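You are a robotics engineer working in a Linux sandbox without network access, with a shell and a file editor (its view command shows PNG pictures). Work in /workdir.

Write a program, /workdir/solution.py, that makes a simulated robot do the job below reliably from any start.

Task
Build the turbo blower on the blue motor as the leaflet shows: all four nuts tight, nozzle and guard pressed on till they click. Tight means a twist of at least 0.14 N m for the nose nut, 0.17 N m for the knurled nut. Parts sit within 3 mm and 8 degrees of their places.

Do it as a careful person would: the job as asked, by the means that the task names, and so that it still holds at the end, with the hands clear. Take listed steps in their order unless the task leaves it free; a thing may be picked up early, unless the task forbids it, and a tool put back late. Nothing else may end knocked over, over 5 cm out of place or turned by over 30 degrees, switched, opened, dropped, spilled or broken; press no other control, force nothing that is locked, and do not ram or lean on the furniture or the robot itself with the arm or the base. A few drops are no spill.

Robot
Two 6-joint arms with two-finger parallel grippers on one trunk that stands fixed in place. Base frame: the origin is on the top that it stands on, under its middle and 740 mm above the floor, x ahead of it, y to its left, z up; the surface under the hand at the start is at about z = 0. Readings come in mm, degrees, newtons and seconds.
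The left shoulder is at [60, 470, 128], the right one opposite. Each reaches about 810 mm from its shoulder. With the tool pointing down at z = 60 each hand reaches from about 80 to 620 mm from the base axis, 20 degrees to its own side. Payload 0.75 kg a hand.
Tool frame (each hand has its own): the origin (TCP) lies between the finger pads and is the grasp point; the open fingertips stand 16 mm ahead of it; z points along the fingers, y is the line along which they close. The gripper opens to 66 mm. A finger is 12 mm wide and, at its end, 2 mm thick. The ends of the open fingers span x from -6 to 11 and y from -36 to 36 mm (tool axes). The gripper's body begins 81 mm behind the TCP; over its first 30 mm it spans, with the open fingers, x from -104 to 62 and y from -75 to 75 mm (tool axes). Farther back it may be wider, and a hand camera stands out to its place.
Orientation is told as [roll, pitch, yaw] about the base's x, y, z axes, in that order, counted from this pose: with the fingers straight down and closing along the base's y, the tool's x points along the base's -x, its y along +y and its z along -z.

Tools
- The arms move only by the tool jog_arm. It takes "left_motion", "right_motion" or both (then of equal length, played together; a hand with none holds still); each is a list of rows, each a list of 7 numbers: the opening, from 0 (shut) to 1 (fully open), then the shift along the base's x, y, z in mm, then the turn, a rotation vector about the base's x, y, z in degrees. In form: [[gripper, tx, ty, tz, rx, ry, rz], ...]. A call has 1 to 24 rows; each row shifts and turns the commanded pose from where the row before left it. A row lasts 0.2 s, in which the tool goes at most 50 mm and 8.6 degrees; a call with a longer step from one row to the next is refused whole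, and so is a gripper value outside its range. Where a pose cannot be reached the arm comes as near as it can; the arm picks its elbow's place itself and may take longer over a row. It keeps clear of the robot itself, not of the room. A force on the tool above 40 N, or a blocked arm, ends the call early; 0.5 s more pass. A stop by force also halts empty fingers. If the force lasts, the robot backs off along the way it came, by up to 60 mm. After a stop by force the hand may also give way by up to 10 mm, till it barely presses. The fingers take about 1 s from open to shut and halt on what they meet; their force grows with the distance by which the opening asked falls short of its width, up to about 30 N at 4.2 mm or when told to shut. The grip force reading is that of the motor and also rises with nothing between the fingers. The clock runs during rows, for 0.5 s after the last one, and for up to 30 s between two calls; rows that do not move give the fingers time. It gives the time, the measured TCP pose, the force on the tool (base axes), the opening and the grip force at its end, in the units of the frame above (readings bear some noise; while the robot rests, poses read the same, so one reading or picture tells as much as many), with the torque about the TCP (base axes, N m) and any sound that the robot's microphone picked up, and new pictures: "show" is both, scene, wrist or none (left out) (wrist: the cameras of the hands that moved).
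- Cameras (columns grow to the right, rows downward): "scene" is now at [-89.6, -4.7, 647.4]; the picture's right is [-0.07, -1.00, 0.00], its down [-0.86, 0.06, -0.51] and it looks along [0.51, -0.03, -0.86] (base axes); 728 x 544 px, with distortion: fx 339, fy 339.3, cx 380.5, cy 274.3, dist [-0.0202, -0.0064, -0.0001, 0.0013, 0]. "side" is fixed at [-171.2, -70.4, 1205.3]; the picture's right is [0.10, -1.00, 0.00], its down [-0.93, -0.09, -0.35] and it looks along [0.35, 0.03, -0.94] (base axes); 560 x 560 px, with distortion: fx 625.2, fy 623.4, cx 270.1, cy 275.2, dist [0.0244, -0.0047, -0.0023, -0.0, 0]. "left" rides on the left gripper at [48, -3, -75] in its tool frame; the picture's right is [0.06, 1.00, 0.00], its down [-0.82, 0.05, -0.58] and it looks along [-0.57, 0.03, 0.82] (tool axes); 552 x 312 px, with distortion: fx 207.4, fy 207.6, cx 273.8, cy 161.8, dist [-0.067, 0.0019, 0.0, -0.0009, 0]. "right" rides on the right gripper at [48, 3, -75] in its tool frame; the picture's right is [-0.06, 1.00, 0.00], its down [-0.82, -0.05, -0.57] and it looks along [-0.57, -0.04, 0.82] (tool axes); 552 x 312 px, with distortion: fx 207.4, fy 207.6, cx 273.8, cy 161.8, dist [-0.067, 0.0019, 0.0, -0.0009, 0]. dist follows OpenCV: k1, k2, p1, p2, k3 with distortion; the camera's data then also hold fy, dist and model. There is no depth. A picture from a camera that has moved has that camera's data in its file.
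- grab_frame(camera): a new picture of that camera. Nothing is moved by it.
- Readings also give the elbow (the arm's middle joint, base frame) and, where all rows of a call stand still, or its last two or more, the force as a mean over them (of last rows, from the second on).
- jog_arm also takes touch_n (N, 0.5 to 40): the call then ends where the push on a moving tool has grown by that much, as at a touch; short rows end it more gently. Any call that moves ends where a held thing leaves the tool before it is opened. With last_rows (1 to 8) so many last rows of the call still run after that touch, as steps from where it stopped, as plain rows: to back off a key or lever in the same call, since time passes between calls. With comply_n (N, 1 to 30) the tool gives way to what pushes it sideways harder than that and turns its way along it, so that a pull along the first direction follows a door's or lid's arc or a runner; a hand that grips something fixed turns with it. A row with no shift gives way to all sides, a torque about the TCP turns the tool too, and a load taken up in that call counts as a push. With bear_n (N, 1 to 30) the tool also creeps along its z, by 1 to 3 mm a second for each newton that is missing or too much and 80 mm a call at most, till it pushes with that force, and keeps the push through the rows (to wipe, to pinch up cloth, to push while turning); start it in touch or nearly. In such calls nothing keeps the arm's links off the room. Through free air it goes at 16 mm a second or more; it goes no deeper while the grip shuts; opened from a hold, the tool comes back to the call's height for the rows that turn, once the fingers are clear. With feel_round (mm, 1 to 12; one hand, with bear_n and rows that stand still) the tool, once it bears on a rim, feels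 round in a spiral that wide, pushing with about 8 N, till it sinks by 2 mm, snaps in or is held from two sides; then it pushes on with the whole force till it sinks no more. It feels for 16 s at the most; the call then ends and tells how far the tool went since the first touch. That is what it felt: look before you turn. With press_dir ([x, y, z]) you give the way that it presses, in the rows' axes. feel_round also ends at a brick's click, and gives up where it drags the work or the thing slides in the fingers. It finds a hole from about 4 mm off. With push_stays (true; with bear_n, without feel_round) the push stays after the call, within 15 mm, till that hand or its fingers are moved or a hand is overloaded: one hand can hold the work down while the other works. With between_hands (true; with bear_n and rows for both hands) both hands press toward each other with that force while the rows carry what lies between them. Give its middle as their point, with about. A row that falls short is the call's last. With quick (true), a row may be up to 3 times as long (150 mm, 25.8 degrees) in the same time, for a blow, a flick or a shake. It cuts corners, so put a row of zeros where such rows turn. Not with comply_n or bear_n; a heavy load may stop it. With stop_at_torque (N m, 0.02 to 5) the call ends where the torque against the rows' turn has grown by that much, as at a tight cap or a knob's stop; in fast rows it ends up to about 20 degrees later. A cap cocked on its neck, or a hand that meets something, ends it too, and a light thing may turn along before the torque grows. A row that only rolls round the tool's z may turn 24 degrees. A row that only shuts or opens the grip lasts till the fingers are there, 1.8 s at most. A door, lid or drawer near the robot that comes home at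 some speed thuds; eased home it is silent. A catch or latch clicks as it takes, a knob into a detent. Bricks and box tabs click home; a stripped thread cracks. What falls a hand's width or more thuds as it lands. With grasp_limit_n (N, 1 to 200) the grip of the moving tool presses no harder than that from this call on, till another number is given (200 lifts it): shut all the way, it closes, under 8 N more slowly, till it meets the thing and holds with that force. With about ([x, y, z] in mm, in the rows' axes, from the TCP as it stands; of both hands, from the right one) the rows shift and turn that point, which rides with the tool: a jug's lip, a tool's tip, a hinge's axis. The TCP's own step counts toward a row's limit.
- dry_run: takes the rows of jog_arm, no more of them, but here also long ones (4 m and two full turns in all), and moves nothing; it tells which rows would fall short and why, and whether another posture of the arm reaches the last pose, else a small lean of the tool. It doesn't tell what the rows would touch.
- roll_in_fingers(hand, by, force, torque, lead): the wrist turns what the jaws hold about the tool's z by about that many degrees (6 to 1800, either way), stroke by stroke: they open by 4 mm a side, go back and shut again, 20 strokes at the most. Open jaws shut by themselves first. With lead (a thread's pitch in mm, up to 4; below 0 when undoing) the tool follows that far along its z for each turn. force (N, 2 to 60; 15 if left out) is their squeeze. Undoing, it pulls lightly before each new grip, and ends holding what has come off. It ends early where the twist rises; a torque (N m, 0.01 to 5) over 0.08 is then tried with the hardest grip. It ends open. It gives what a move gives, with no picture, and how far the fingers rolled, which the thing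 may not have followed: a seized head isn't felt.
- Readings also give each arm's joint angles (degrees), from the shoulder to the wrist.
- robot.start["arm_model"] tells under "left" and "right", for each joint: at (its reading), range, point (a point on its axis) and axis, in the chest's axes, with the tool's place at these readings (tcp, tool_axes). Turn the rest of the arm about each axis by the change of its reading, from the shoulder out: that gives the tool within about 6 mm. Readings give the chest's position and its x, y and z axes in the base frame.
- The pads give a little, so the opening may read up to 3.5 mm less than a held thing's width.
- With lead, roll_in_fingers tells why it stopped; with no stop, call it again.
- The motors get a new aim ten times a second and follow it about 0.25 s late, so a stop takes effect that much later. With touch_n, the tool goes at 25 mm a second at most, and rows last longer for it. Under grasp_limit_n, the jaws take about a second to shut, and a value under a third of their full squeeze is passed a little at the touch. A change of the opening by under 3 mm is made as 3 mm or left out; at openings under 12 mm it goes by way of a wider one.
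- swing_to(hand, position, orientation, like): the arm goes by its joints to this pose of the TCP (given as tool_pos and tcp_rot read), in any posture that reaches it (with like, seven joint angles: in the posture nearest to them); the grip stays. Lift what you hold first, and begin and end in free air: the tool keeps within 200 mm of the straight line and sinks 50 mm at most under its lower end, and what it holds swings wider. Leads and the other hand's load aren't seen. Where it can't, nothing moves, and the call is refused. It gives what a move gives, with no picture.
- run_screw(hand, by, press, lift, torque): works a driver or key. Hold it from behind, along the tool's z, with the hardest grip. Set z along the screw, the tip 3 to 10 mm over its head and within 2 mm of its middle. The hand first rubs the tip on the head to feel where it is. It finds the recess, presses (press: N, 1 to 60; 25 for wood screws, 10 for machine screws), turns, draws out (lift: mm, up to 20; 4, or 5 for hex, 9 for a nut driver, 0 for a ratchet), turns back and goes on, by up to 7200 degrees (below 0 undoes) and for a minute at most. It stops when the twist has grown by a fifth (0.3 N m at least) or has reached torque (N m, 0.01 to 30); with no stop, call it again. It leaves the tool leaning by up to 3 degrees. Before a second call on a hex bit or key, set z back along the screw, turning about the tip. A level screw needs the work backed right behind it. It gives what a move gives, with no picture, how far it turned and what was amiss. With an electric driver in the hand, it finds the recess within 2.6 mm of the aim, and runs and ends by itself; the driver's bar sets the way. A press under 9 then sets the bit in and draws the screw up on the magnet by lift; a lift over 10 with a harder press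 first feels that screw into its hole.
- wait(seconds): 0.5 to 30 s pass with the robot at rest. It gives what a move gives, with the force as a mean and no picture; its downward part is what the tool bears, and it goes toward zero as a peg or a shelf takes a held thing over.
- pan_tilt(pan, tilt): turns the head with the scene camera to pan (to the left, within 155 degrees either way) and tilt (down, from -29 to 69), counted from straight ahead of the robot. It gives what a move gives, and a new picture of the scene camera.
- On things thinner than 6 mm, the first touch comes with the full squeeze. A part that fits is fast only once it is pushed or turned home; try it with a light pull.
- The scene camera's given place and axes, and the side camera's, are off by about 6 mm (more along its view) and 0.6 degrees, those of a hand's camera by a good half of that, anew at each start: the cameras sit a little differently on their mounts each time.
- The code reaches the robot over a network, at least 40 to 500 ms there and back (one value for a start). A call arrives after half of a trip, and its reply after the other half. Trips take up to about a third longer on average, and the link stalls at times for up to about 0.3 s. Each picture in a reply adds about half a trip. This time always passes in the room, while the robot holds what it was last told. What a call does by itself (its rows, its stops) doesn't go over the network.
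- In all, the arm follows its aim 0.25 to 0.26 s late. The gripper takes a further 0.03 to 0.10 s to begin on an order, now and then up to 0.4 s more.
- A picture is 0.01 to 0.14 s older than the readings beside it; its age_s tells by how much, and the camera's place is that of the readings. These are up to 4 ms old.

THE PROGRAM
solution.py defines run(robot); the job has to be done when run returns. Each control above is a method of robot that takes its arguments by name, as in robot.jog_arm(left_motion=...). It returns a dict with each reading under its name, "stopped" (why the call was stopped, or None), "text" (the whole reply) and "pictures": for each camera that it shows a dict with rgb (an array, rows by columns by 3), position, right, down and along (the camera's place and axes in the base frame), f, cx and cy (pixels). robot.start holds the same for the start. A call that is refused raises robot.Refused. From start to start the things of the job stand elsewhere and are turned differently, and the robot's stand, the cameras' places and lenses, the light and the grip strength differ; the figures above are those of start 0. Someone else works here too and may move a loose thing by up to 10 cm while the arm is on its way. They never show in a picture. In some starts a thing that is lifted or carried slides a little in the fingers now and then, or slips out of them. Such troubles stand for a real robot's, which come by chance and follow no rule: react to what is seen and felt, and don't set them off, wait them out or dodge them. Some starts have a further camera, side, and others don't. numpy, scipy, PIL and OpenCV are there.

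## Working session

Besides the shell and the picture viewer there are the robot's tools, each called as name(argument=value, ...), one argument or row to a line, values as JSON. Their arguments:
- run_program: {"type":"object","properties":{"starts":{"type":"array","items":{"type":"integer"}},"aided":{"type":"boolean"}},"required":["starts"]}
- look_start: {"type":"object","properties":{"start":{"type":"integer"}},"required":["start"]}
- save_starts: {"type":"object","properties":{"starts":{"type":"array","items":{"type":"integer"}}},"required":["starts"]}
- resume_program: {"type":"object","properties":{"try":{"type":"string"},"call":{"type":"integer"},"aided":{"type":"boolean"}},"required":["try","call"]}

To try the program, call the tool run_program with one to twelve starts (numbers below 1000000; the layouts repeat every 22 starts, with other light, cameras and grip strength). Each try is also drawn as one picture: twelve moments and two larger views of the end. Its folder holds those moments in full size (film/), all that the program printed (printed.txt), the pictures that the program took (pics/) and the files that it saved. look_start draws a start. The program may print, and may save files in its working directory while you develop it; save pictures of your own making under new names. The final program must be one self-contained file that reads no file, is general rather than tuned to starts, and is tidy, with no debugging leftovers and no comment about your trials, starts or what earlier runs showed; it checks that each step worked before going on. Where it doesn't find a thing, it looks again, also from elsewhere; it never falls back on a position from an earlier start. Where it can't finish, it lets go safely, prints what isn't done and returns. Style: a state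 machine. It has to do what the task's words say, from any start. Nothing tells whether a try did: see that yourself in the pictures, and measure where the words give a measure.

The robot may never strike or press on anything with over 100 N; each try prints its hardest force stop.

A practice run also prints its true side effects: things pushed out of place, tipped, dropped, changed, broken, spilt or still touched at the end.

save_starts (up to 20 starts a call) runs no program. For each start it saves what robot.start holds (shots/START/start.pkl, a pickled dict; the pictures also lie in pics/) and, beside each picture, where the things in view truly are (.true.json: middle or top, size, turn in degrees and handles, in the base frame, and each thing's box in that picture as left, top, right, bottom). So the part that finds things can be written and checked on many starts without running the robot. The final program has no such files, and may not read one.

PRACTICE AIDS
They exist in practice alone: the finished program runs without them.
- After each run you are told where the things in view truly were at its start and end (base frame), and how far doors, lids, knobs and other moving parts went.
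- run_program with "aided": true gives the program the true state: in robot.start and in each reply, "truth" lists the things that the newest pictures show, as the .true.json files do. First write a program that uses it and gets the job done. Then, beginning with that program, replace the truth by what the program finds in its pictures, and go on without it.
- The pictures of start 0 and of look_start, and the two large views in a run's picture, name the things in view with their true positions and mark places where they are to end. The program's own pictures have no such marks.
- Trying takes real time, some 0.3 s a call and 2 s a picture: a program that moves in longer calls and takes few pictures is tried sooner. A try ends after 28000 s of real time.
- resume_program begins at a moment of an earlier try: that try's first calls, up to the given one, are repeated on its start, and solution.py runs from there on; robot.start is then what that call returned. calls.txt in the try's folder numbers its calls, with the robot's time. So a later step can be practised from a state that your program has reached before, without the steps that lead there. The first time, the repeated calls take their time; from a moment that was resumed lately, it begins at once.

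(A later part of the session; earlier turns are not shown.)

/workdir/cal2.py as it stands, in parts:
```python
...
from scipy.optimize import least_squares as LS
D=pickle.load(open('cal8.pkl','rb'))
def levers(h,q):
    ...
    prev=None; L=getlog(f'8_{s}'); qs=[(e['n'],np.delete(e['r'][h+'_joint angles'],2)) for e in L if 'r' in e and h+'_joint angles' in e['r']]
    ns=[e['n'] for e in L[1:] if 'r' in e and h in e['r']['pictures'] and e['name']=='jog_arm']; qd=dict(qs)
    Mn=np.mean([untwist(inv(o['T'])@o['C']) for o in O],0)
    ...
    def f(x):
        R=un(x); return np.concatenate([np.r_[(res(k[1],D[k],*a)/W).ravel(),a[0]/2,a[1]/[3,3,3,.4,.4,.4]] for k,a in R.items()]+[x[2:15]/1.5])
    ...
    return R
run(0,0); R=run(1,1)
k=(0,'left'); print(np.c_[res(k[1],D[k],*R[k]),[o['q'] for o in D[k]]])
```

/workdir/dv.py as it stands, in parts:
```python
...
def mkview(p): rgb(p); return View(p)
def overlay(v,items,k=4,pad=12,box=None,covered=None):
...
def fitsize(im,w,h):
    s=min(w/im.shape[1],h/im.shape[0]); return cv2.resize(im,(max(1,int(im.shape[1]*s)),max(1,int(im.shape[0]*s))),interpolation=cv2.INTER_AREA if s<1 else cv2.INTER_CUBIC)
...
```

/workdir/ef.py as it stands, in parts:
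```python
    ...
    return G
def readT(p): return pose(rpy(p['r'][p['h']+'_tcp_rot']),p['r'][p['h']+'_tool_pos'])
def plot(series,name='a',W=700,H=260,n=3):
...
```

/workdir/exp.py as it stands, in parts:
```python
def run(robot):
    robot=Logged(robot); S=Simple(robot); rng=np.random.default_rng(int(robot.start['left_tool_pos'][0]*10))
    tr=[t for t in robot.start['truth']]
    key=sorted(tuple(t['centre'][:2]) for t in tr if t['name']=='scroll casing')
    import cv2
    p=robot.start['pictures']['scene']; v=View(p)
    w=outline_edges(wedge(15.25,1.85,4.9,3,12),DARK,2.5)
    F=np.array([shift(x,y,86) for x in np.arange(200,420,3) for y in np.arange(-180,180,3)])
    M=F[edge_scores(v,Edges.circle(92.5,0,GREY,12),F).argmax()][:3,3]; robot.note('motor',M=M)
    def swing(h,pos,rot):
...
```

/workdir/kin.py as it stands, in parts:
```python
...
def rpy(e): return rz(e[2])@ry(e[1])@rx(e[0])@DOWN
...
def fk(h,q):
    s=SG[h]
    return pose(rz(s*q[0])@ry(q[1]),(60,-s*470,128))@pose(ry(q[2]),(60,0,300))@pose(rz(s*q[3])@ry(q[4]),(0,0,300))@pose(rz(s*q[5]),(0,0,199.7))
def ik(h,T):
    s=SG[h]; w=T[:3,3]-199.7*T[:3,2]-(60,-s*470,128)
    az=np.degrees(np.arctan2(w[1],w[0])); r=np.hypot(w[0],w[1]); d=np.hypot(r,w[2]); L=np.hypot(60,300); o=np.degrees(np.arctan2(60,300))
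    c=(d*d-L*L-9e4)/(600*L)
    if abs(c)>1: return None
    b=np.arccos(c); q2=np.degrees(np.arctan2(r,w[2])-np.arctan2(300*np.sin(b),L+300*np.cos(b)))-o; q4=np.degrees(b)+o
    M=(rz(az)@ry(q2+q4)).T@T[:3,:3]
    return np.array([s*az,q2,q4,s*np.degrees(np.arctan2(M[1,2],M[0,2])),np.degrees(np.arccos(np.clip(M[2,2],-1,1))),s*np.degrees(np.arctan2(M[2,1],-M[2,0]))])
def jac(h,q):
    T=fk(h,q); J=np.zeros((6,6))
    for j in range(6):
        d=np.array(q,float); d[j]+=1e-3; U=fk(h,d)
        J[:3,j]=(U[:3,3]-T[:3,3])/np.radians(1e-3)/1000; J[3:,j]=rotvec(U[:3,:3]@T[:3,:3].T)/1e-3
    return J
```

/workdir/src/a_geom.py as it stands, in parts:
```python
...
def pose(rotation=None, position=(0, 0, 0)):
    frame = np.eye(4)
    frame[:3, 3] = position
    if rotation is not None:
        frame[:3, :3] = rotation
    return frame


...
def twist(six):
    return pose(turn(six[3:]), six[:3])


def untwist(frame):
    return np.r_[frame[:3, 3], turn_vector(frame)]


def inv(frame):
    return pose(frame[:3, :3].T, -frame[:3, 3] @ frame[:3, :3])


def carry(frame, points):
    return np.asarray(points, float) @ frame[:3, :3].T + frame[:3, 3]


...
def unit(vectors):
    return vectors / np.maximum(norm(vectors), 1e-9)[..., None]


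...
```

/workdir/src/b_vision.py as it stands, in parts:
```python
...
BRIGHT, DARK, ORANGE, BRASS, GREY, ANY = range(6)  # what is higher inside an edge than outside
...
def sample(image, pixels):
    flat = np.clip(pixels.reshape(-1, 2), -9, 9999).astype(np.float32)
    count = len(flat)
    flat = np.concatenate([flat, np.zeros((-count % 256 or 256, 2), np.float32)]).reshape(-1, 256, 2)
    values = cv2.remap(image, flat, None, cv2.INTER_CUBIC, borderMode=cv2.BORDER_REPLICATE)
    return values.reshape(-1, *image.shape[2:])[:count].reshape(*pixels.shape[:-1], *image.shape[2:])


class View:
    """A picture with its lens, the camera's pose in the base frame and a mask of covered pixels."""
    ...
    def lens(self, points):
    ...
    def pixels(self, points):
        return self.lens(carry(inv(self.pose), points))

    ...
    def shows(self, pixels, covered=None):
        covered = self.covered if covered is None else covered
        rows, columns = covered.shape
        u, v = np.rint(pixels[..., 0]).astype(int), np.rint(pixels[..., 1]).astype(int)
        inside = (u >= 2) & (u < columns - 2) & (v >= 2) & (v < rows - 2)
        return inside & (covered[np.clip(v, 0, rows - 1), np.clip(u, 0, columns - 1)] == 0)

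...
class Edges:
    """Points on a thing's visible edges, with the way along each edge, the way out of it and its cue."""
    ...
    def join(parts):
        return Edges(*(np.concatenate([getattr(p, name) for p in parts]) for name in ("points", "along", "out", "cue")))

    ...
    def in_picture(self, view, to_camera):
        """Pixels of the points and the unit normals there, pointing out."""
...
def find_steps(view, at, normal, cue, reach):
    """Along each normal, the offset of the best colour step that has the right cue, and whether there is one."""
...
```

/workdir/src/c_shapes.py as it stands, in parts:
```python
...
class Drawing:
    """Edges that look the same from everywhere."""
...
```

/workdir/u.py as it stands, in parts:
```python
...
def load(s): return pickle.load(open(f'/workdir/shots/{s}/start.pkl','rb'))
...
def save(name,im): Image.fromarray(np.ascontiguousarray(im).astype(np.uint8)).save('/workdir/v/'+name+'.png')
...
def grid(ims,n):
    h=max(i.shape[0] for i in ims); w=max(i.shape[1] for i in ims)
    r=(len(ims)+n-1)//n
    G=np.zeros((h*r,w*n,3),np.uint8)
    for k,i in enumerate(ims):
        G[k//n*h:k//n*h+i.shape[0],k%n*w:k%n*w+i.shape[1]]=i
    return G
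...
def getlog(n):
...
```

View /workdir/v/a.png

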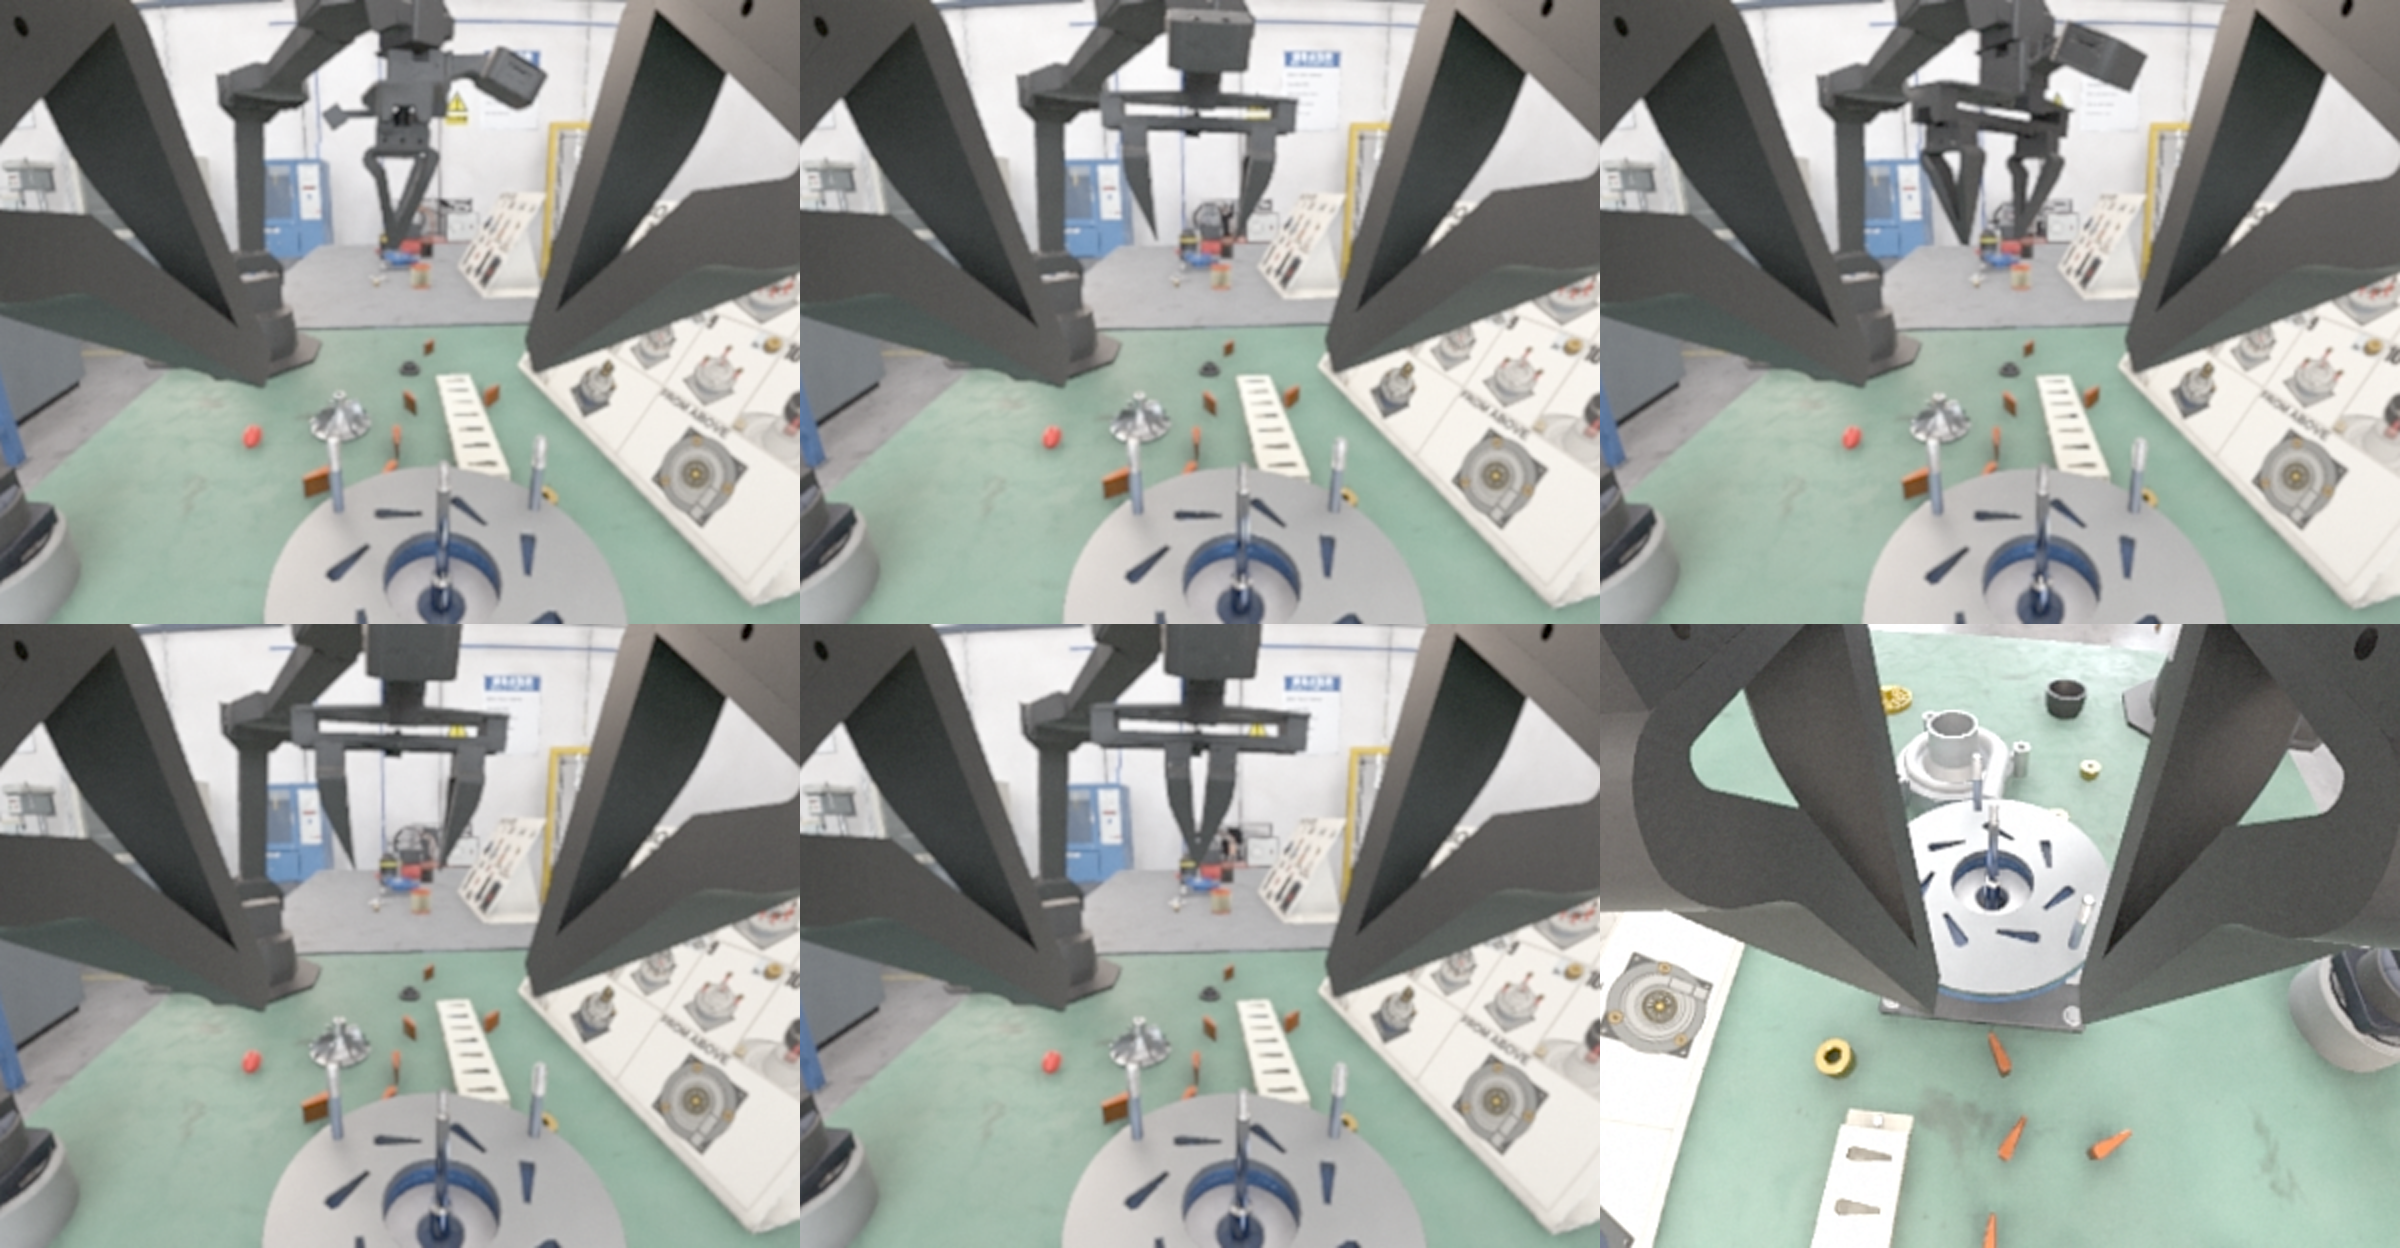

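```bash
cd /workdir; echo "pickle.dump((R,{k:O[0]['Mn'] for k,O in D.items()}),open('cal8r.pkl','wb'))" >> cal2.py; sed -i 's/^run(0,0); R=run(1,1)/R=run(0,0)/; /^k=(0,/d' cal2.py; python cal2.py >/dev/null; cat > t.py <<'E'
from dv import *
R,MN=pickle.load(open('cal8r.pkl','rb'))
def true(s,h,r): return fk(h,ik(h,pose(rpy(r[h+'_tcp_rot']),r[h+'_tool_pos']))+R[s,h][0])
def rectplane(v,f,a0,a1,z0,z1,res=.25):
    A,Z=np.meshgrid(np.arange(a0,a1,res),np.arange(z0,z1,res)); im=(np.clip(sample(v.colour,v.pixels(f(A,Z))),0,1)**.6*255).astype(np.uint8).copy()
    for z in range(z0,z1):
        if z%20==0: y=int((z-z0)/res); im[y,::4]=(255,0,0); cv2.putText(im,str(z),(0,y-2),0,.45,(255,0,0))
    for a in range(a0,a1):
        if a%20==0: x=int((a-a0)/res); im[::4,x]=(255,0,0); cv2.putText(im,str(a),(x+2,im.shape[0]-4),0,.45,(255,0,0))
    return im
s=0; L=getlog(f'8_{s}'); P=[(c,p,e['r']) for e in L[1:] if 'r' in e for c,p in e['r']['pictures'].items()][48:]
ims=[]
for k,(c,p,r) in enumerate(P):
    if c!='right': continue
    rr=P[k-1][2] if 'left_tool_pos' not in r else r
    v=mkview(p); v.pose=true(s,'right',rr)@MN[s,'right']@twist(R[s,'right'][1]); T=true(s,'left',rr); v.pose=inv(T)@v.pose; print(k,v.pose[:3,3])
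    if k==1: ims.append(rectplane(v,lambda A,Z:np.stack([A,0*A-20,Z],-1),-120,80,-200,30))
    if k in(6,12): ims.append(rectplane(v,lambda A,Z:np.stack([0*A,A,Z],-1),-90,90,-200,30))
save('a',np.hstack(ims))
E
python t.py
```

```text
1 [  15.5  -356.14  -40.95]
3 [-353.93  -16.4   -40.43]
5 [-240.07 -260.15  -40.86]Traceback (most recent call last):
  File "/workdir/t.py", line 16, in <module>
    v=mkview(p); v.pose=true(s,'right',rr)@MN[s,'right']@twist(R[s,'right'][1]); T=true(s,'left',rr); v.pose=inv(T)@v.pose; print(k,v.pose[:3,3])
                        ~~~~^^^^^^^^^^^^^^
  File "/workdir/t.py", line 3, in true
    def true(s,h,r): return fk(h,ik(h,pose(rpy(r[h+'_tcp_rot']),r[h+'_tool_pos']))+R[s,h][0])
                                               ~^^^^^^^^^^^^^^
KeyError: 'right_tcp_rot'
```

View /workdir/v/a.png

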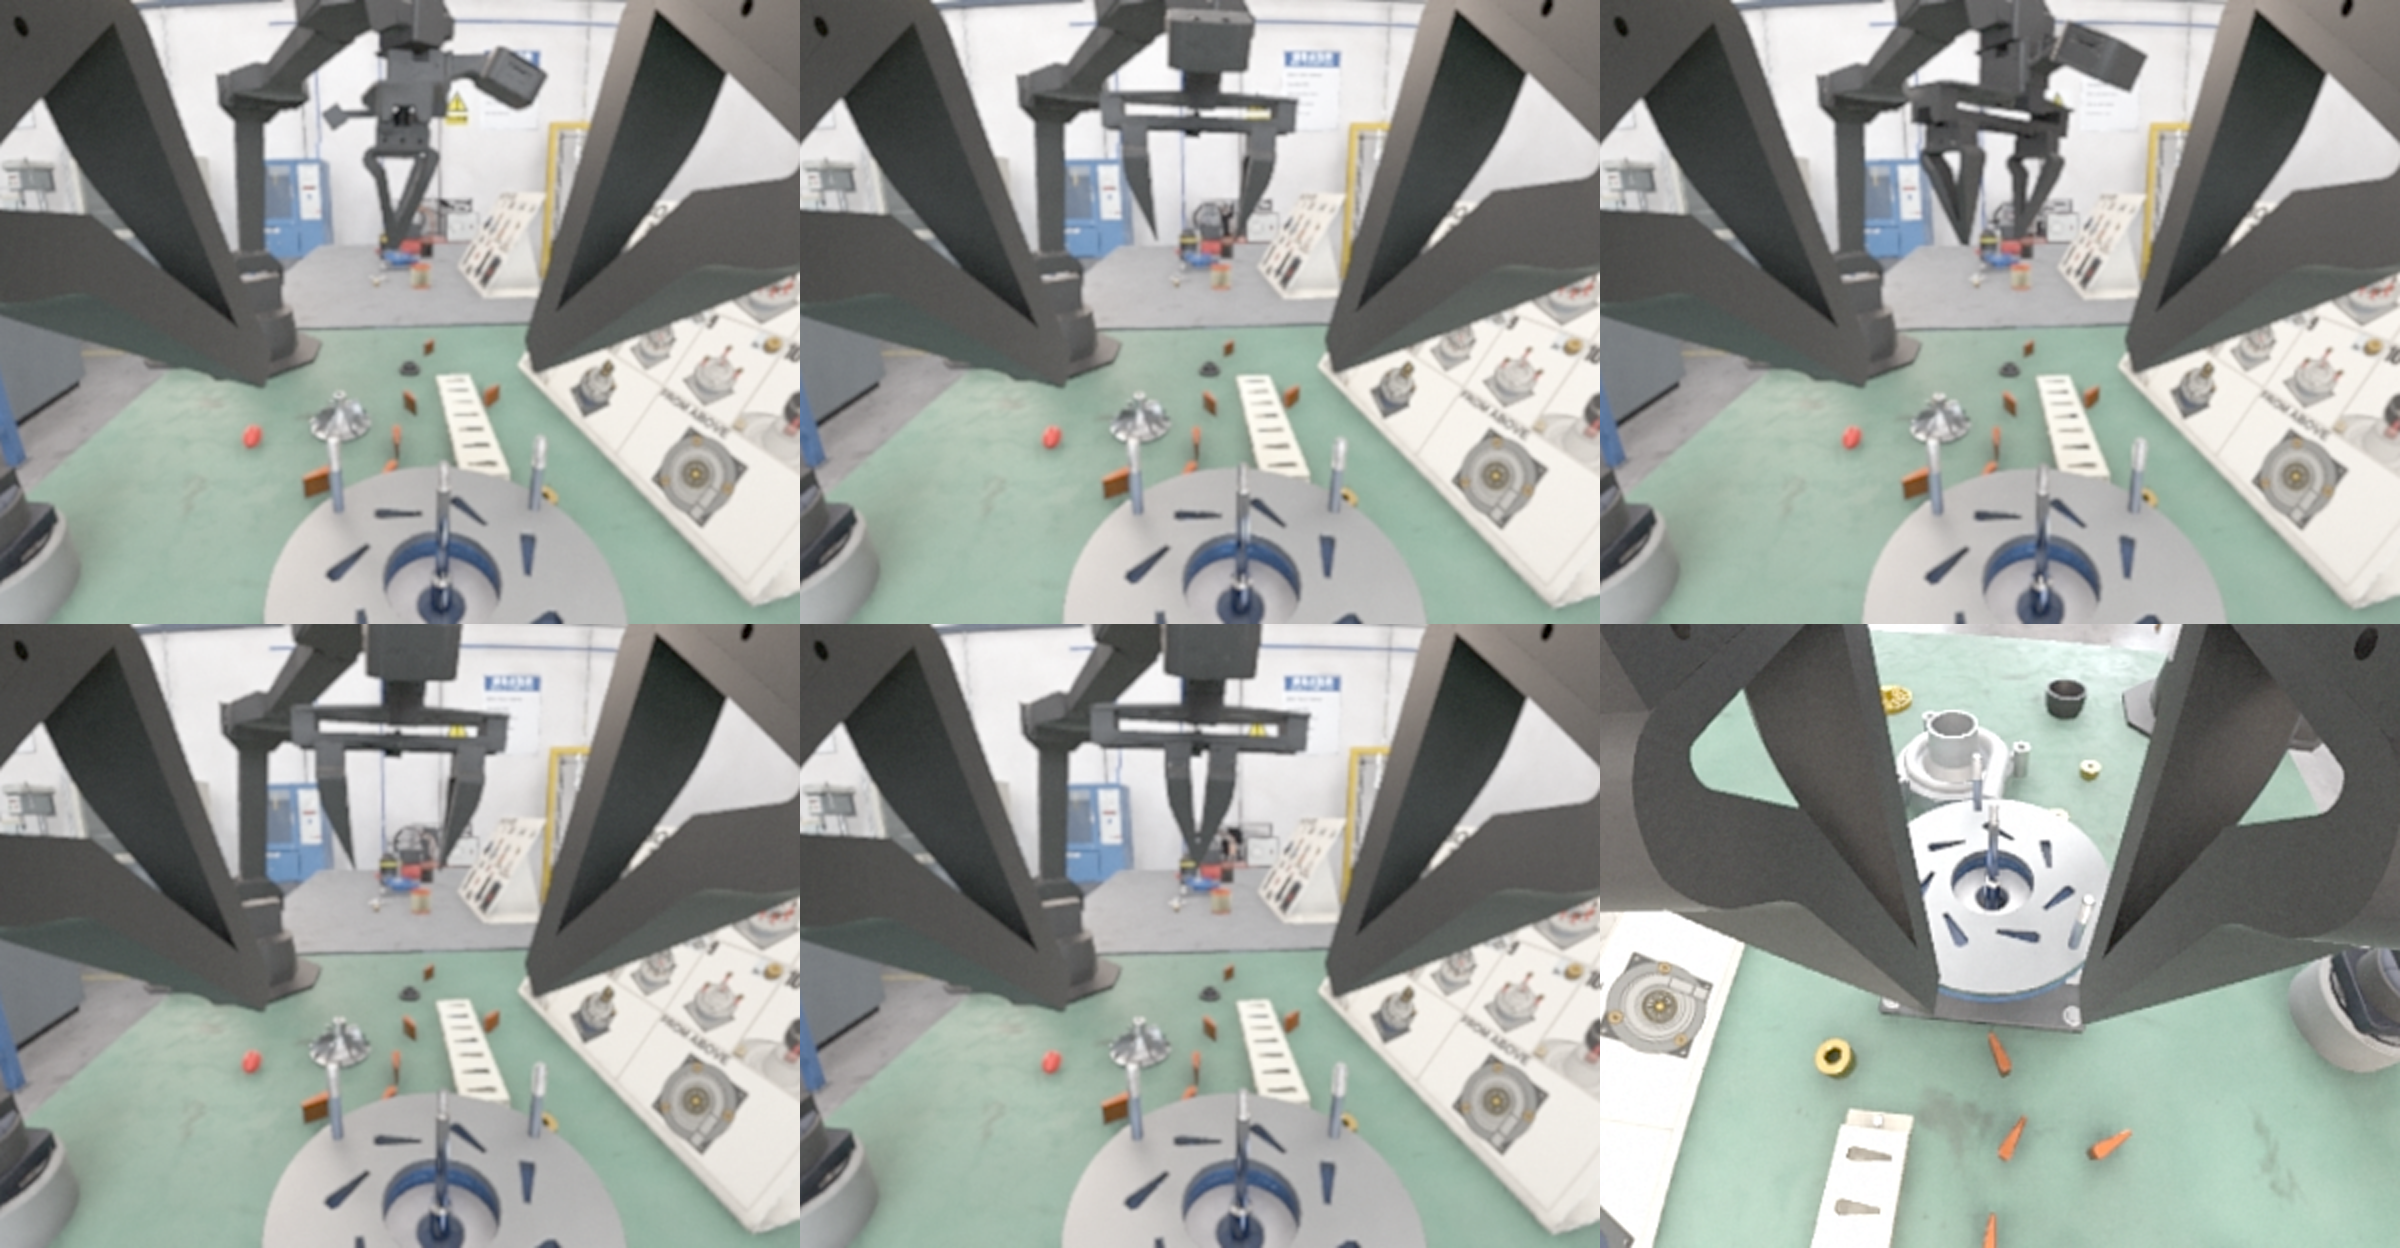

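```bash
cd /workdir; sed -i "s/rr=P\[k-1\]\[2\] if .*/rr=P[k-1][2] if k!=6 else [e['r'] for e in L if e['name']=='jog_arm'][-4]/; s/save('a',np.hstack(ims))/save('a',fitsize(np.hstack(ims),1700,900))/" t.py; python t.py
```

```text
1 [  15.5  -356.14  -40.95]
3 [-353.93  -16.4   -40.43]
5 [-240.07 -260.15  -40.86]
6 [-325.06  -16.93  -39.77]
8 [-324.    -14.12  -39.69]
10 [-323.51  -14.15  -39.6 ]
12 [-323.09  -13.37  -39.88]
```

View /workdir/v/a.png

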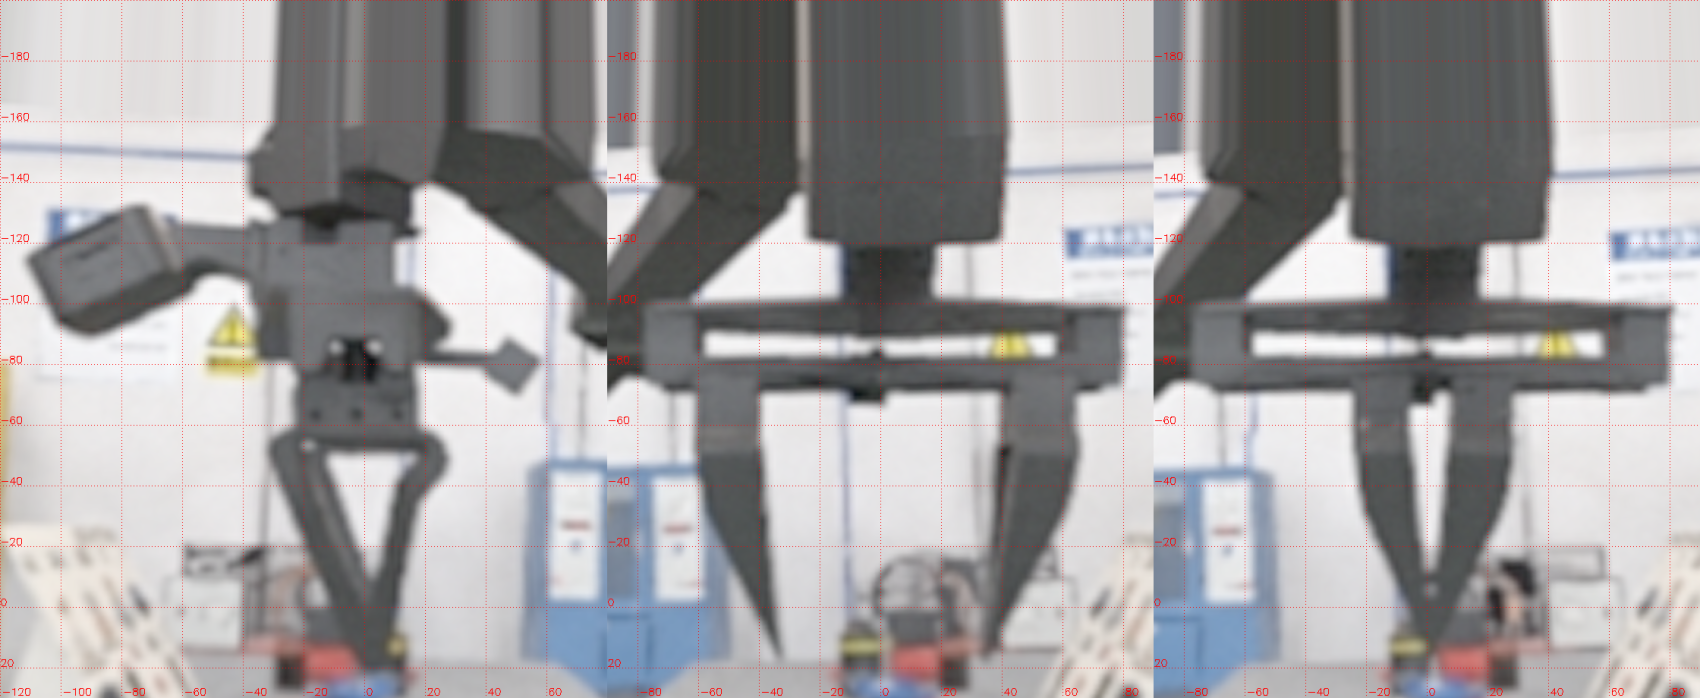

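```bash
cd /workdir; cat > fing.py <<'E'
from dv import *
from scipy.optimize import least_squares as LS
R,MN=pickle.load(open('cal8r.pkl','rb')); D=pickle.load(open('cal8.pkl','rb'))
items=[]
for (s,h),O in D.items():
    p=dict(O[0]['p']); p['rgb']=np.mean([np.array(Image.open(o['file']).convert('RGB')) for o in O],0)
    items.append(((s,h),View(p),np.mean([66.05])))
    if h=='left':
        L=getlog(f'8_{s}'); 
        for e in [e for e in L[1:] if e['name']=='jog_arm'][-3:-1]: items.append(((s,h),mkview(e['r']['pictures']['left']),e['r']['left_gripper_width']))
def pts(g,w):
    A,B,C,Dd=g.reshape(4,3); out=[]
    for sg in(-1,1):
        m=lambda X:(X+[0,w/2,0])*[1,sg,1]
        for a,b,o,t in((B,C,[-1,-1,0],np.linspace(.04,.75,24)),(A,Dd,[1,1,1],np.linspace(.06,.9,16)),(A,B,[0,-1,1],np.linspace(.25,.75,5))):
            out.append(Edges(m(a)+t[:,None]*(m(b)-m(a)),unit(m(b)-m(a)),np.array(o)*[1,sg,1],DARK))
    return Edges.join(out)
g=np.array([7,.3,16,-1,0,16,-22,4,-30,12,14,-10.]); g0=g.copy(); keys=list(D); M={k:R[k][1].copy() for k in keys}
for reach in(7,6,5,4,3,2,2,1.5):
    obs=[]
    for k,v,w in items:
        e=pts(g,w); at,n=e.in_picture(v,inv(MN[k]@twist(M[k]))); o,f=find_steps(v,at,n,e.cue,reach); obs.append((f&v.shows(at),at+o[:,None]*n,n))
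    def res(x):
        out=[]
        for (k,v,w),(ok,uv,n) in zip(items,obs):
            i=keys.index(k); T=MN[k]@twist(x[15+6*i:21+6*i]); out.append((((v.lens(carry(inv(T),pts(x[:12],w).points))-uv)*n).sum(1))[ok]/.5)
        for i,k in enumerate(keys):
            d=untwist(MN[k]@twist(x[15+6*i:21+6*i])@inv(MN[k]@twist(R[k][1]))); P=(MN[k]@twist(x[15+6*i:21+6*i]))[:3,3]-(MN[k]@twist(R[k][1]))[:3,3]
            out.append(np.r_[(P-x[12:15])/[.4,.4,1],d[3:]/.08])
        out.append((x[:12]-g0)/np.array([3,2,.05,3,1,.05,5,5,.01,5,5,.01])); out.append(x[12:15]/[.3,.1,5])
        return np.concatenate(out)
    r=LS(res,np.r_[g,np.zeros(3),np.concatenate([M[k] for k in keys])],loss='cauchy',f_scale=max(1,reach-1.5),max_nfev=6); x=r.x; g=x[:12]; M={k:x[15+6*i:21+6*i] for i,k in enumerate(keys)}
print(g.reshape(4,3),x[12:15],np.median(abs(r.fun))*.5)
for k in keys: print(k,(MN[k]@twist(M[k]))[:3,3]-(MN[k]@twist(R[k][1]))[:3,3],(MN[k]@twist(M[k]))[:3,3]-MN[k][:3,3])
ims=[]
for k,v,w in items[:6]:
    v.pose=MN[k]@twist(M[k]); ims.append(fitsize(overlay(v,[(Drawing(pts(g,w)),np.eye(4))],3,box=(140,80,420,311)),560,460))
save('a',grid(ims,3))
E
python fing.py
```

```text
[[  8.51   0.11  16.01]
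 [ -1.64  -0.08  15.99]
 [-18.31   4.56 -30.  ]
 [ 13.21  13.67 -10.32]] [-0.03 -0.07 -0.13] 0.09523714782469363
(0, 'left') [-0.27 -0.76 -0.23] [-3.73  1.45  1.98]
(0, 'right') [-0.36 -0.37  0.31] [ 1.95 -0.92 -3.56]
(2, 'left') [ 0.47 -0.28 -0.55] [-1.33 -1.22  1.88]
(2, 'right') [-0.77 -0.31 -0.1 ] [-2.64 -3.78 -0.65]
(4, 'left') [ 0.08 -0.64 -0.33] [-3.96 -0.93 -0.11]
(4, 'right') [-0.75  0.17  0.45] [-2.41 -2.37 -4.81]
(9, 'left') [ 0.1  -0.3  -0.56] [-4.75 -0.69  2.6 ]
(9, 'right') [ 0.35 -0.04 -0.42] [-5.57  2.44  1.83]
```

View /workdir/v/a.png

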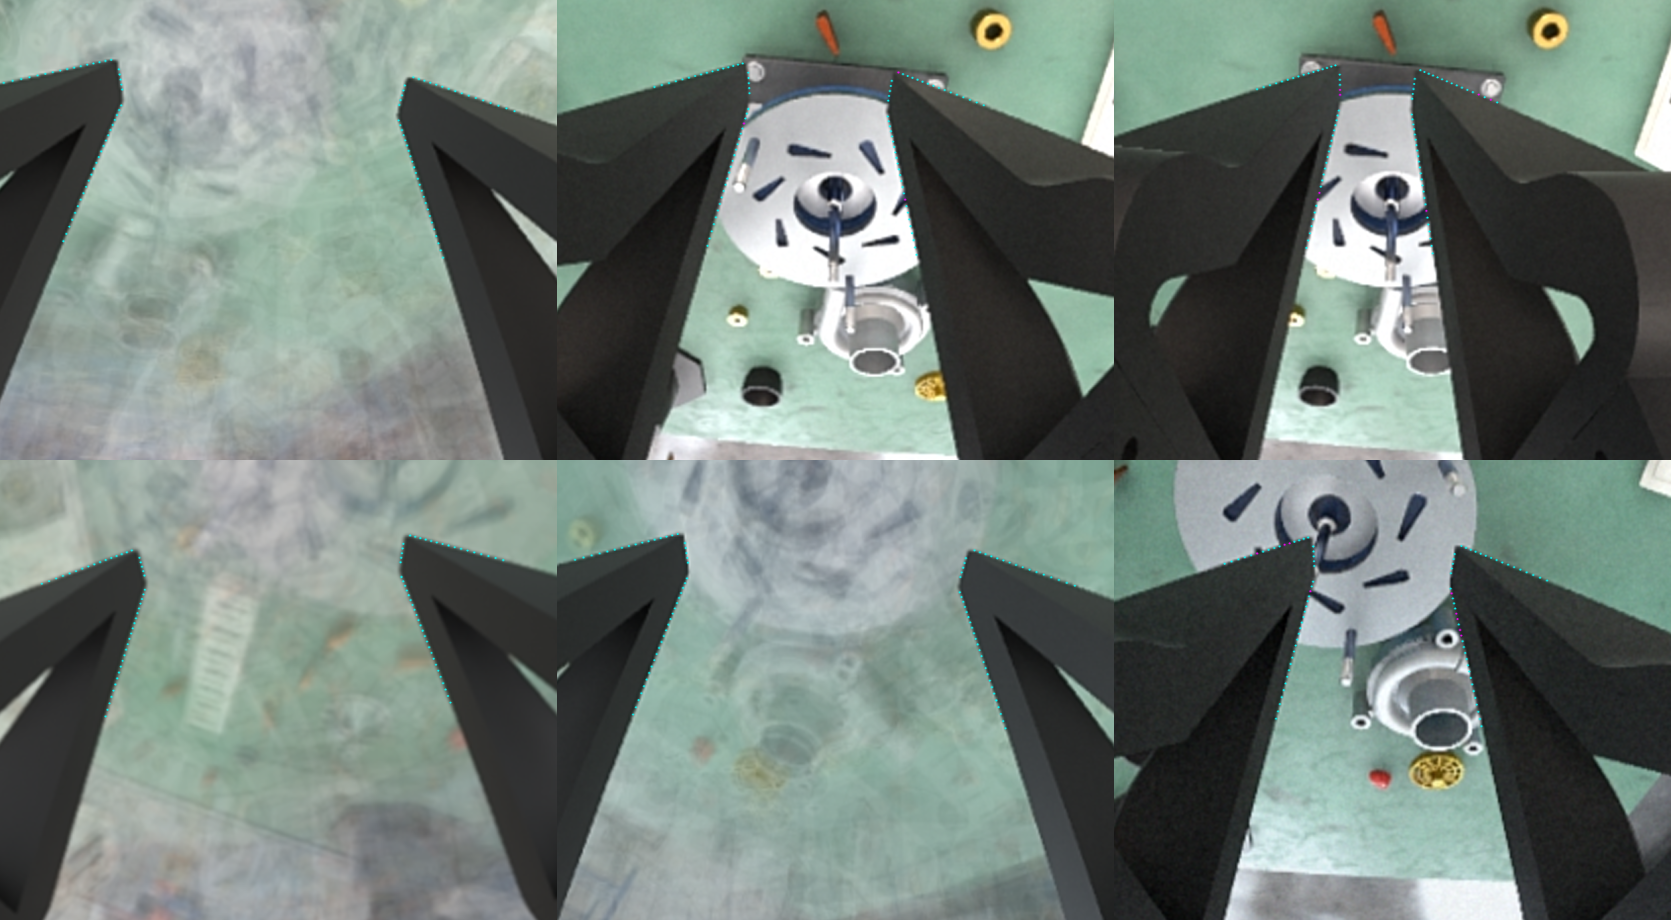

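```bash
cd /workdir
cat > t.py <<'E'
from dv import *
rows={}
for s in(0,2,4,9):
    L=getlog(f'8_{s}'); last=None; prev={}
    for e in L[1:]:
        if 'r' in e and 'left_tool_pos' in e['r']: last=e
        if e.get('tag')=='cmd':
            h=e['kw']['h']; c=ik(h,e['kw']['T']); q=ik(h,pose(rpy(last['r'][h+'_tcp_rot']),last['r'][h+'_tool_pos']))
            if last['name']=='swing_to' and s==0: print(h,c-q,last['r']['time_s'],last['dt'])
            if h in prev and last['name']=='jog_arm': rows.setdefault((s,h),[]).append((q,c-q,c-prev[h]))
            prev[h]=c
def lev(h,q):
    J=jac(h,q); return -J[2]   # horizontal lever of the TCP about each joint (m)
for k,R in rows.items():
    q,e,d=map(np.array,zip(*R)); Lv=np.array([lev(k[1],a) for a in q]); out=[]
    for j in range(6):
        ok=abs(d[:,j])>(2.4 if j==1 else 1.5); A=np.c_[np.sign(d[ok,j]),Lv[ok,j] if j in(1,2,3,4) else np.ones(ok.sum())]; x=np.linalg.lstsq(A,e[ok,j],rcond=None)[0]
        out.append('%5.2f %5.2f (%.2f)'%(*x,np.std(e[ok,j]-A@x)))
    print(k,' | '.join(out))
q,e,d=map(np.array,zip(*rows[0,'left'])); print(np.c_[d,e][:26])
E
python t.py
```

```text
left [-0.31 -1.55  0.15 -0.06 -0.18 -0.21] 2.1 1.2083172798156738
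right [-0.3  -1.55  0.22  0.03 -0.29 -0.29] 4.3 1.2443771362304688
(0, 'left')  0.16  0.06 (0.13) |  1.26 -2.01 (0.32) |  0.57 -3.17 (0.67) |  0.09 -3.95 (0.14) |  0.33  7.24 (0.43) |  0.17  0.03 (0.24)
(0, 'right')  0.16 -0.16 (0.16) |  1.11 -2.61 (0.31) |  0.38 -1.56 (0.54) |  0.06 -2.51 (0.15) |  0.12 -2.20 (0.30) |  0.14 -0.13 (0.18)
(2, 'left')  0.15 -0.08 (0.09) |  1.09 -2.59 (0.17) |  0.40 -1.30 (0.27) |  0.12 -4.01 (0.14) |  0.08 -4.01 (0.23) |  0.19 -0.04 (0.17)
(2, 'right')  0.12  0.05 (0.06) |  1.10 -2.46 (0.23) |  0.42 -2.05 (0.38) |  0.15 -1.73 (0.11) |  0.25  5.05 (0.30) |  0.16 -0.03 (0.13)
(4, 'left')  0.15  0.16 (0.18) |  1.08 -2.90 (0.37) |  0.19 -0.62 (0.82) |  0.16 -3.14 (0.11) | -0.03 -5.67 (0.50) |  0.24  0.14 (0.24)
(4, 'right')  0.08  0.05 (0.16) |  1.20 -2.09 (0.27) |  0.44 -3.01 (0.52) |  0.15 -2.08 (0.12) |  0.20  2.52 (0.31) |  0.18  0.17 (0.25)
(9, 'left')  0.22 -0.09 (0.09) |  1.05 -3.06 (0.42) |  0.35 -0.86 (0.58) |  0.11 -2.35 (0.13) |  0.19  6.83 (0.31) |  0.23 -0.03 (0.19)
(9, 'right')  0.16  0.08 (0.09) |  0.92 -2.24 (0.59) |  0.11 -2.97 (0.93) |  0.11 -3.18 (0.11) |  0.09  7.17 (0.50) |  0.18  0.22 (0.20)
[[  45.91   60.61  -74.91   -4.35   13.07 -129.04    0.06    0.74   -2.64   -0.13    1.21   -0.33]
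 [  -5.69  -23.16   32.83    8.16  -11.08    2.89   -0.2    -2.38   -0.25    0.04   -0.04    0.1 ]
 [  -4.81   17.03  -24.8     1.02   -2.52    8.16   -0.11    0.14   -1.7     0.06    0.4     0.1 ]
 [  -8.19  -11.92   11.48   12.02   -3.32   -4.9    -0.07   -2.21   -0.98    0.28    0.28    0.29]
 [  11.05    1.5    10.18  -11.95  -19.32   12.2     0.4    -0.83   -0.39   -0.38    0.03    0.28]
 [  -3.93    8.82  -21.      5.1    30.52   37.5    -0.06    0.06   -1.39    0.25    0.56    0.33]
 [  13.71  -16.01   29.74  -14.9   -20.98   27.66    0.3    -2.31   -0.64   -0.34    0.46    0.48]
 [  16.04   -9.7     4.28  -21.96    6.99   24.11    0.53   -2.21   -0.02   -0.26    0.27    0.62]
 [ -14.11   19.93  -33.21   27.32   15.65   -6.22   -0.21   -0.04   -0.99    0.33    0.16   -0.12]
 [  -7.64    1.95    6.6    -7.45   -4.37    3.66   -0.05    0.06   -0.54   -0.16    0.01    0.25]
 [   0.74   -4.57    7.49   11.74   -9.13   10.43    0.42   -2.9     0.32    0.     -0.44    0.23]
 [  -4.44    2.37  -10.82   -1.75   18.31   -2.79    0.1    -0.14   -1.98   -0.02    1.03    0.38]
 [   7.96    5.08    1.57   -9.76  -12.28   11.58    0.4    -0.03   -1.06   -0.03    0.25    0.69]
 [  -9.75  -41.44   46.44   13.15  -16.29   16.99    0.     -1.55   -0.08    0.09   -0.36    0.37]
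 [   8.83   44.97  -63.59   -6.     35.75   15.36    0.06    1.25   -3.86    0.07    2.01    0.23]
 [ -22.09  -28.97   48.65   23.91  -34.1    -2.1    -0.23   -1.91   -0.41    0.48   -0.09   -0.32]
 [  15.72    0.08   11.49   -4.02  -22.53   25.84   -0.07   -1.24    0.11    0.49   -0.04   -0.49]
 [   3.12   26.08  -41.43   -8.6    38.85   29.72    0.07   -0.37   -0.51    0.19    0.1     0.02]
 [  -2.09   -0.61   -1.81  -15.69   -1.59 -101.03   -0.18   -2.6    -0.31   -0.06    0.03   -0.  ]
 [   2.     -3.      2.     -3.      3.     -4.      0.17   -2.33   -0.65   -0.27    0.64   -0.32]
 [   2.      3.     -2.     -3.     -3.      4.      0.26    0.28   -1.64   -0.23    0.55    0.06]
 [  -2.     -3.      2.      3.      3.     -4.     -0.07   -1.93   -1.43   -0.08    0.95   -0.16]
 [   2.     -3.      2.      3.     -3.      4.      0.14   -2.23   -0.55    0.18   -0.11   -0.04]
 [  -2.      3.     -2.     -3.      3.     -4.     -0.19    0.12   -1.2    -0.02    0.27   -0.19]
 [   2.     -3.      2.      3.      3.      4.      0.13   -2.24   -0.36    0.15    0.49    0.03]
 [  -2.      3.     -2.     -3.     -3.     -4.     -0.13    0.38   -1.37   -0.3    -0.04   -0.25]]
```

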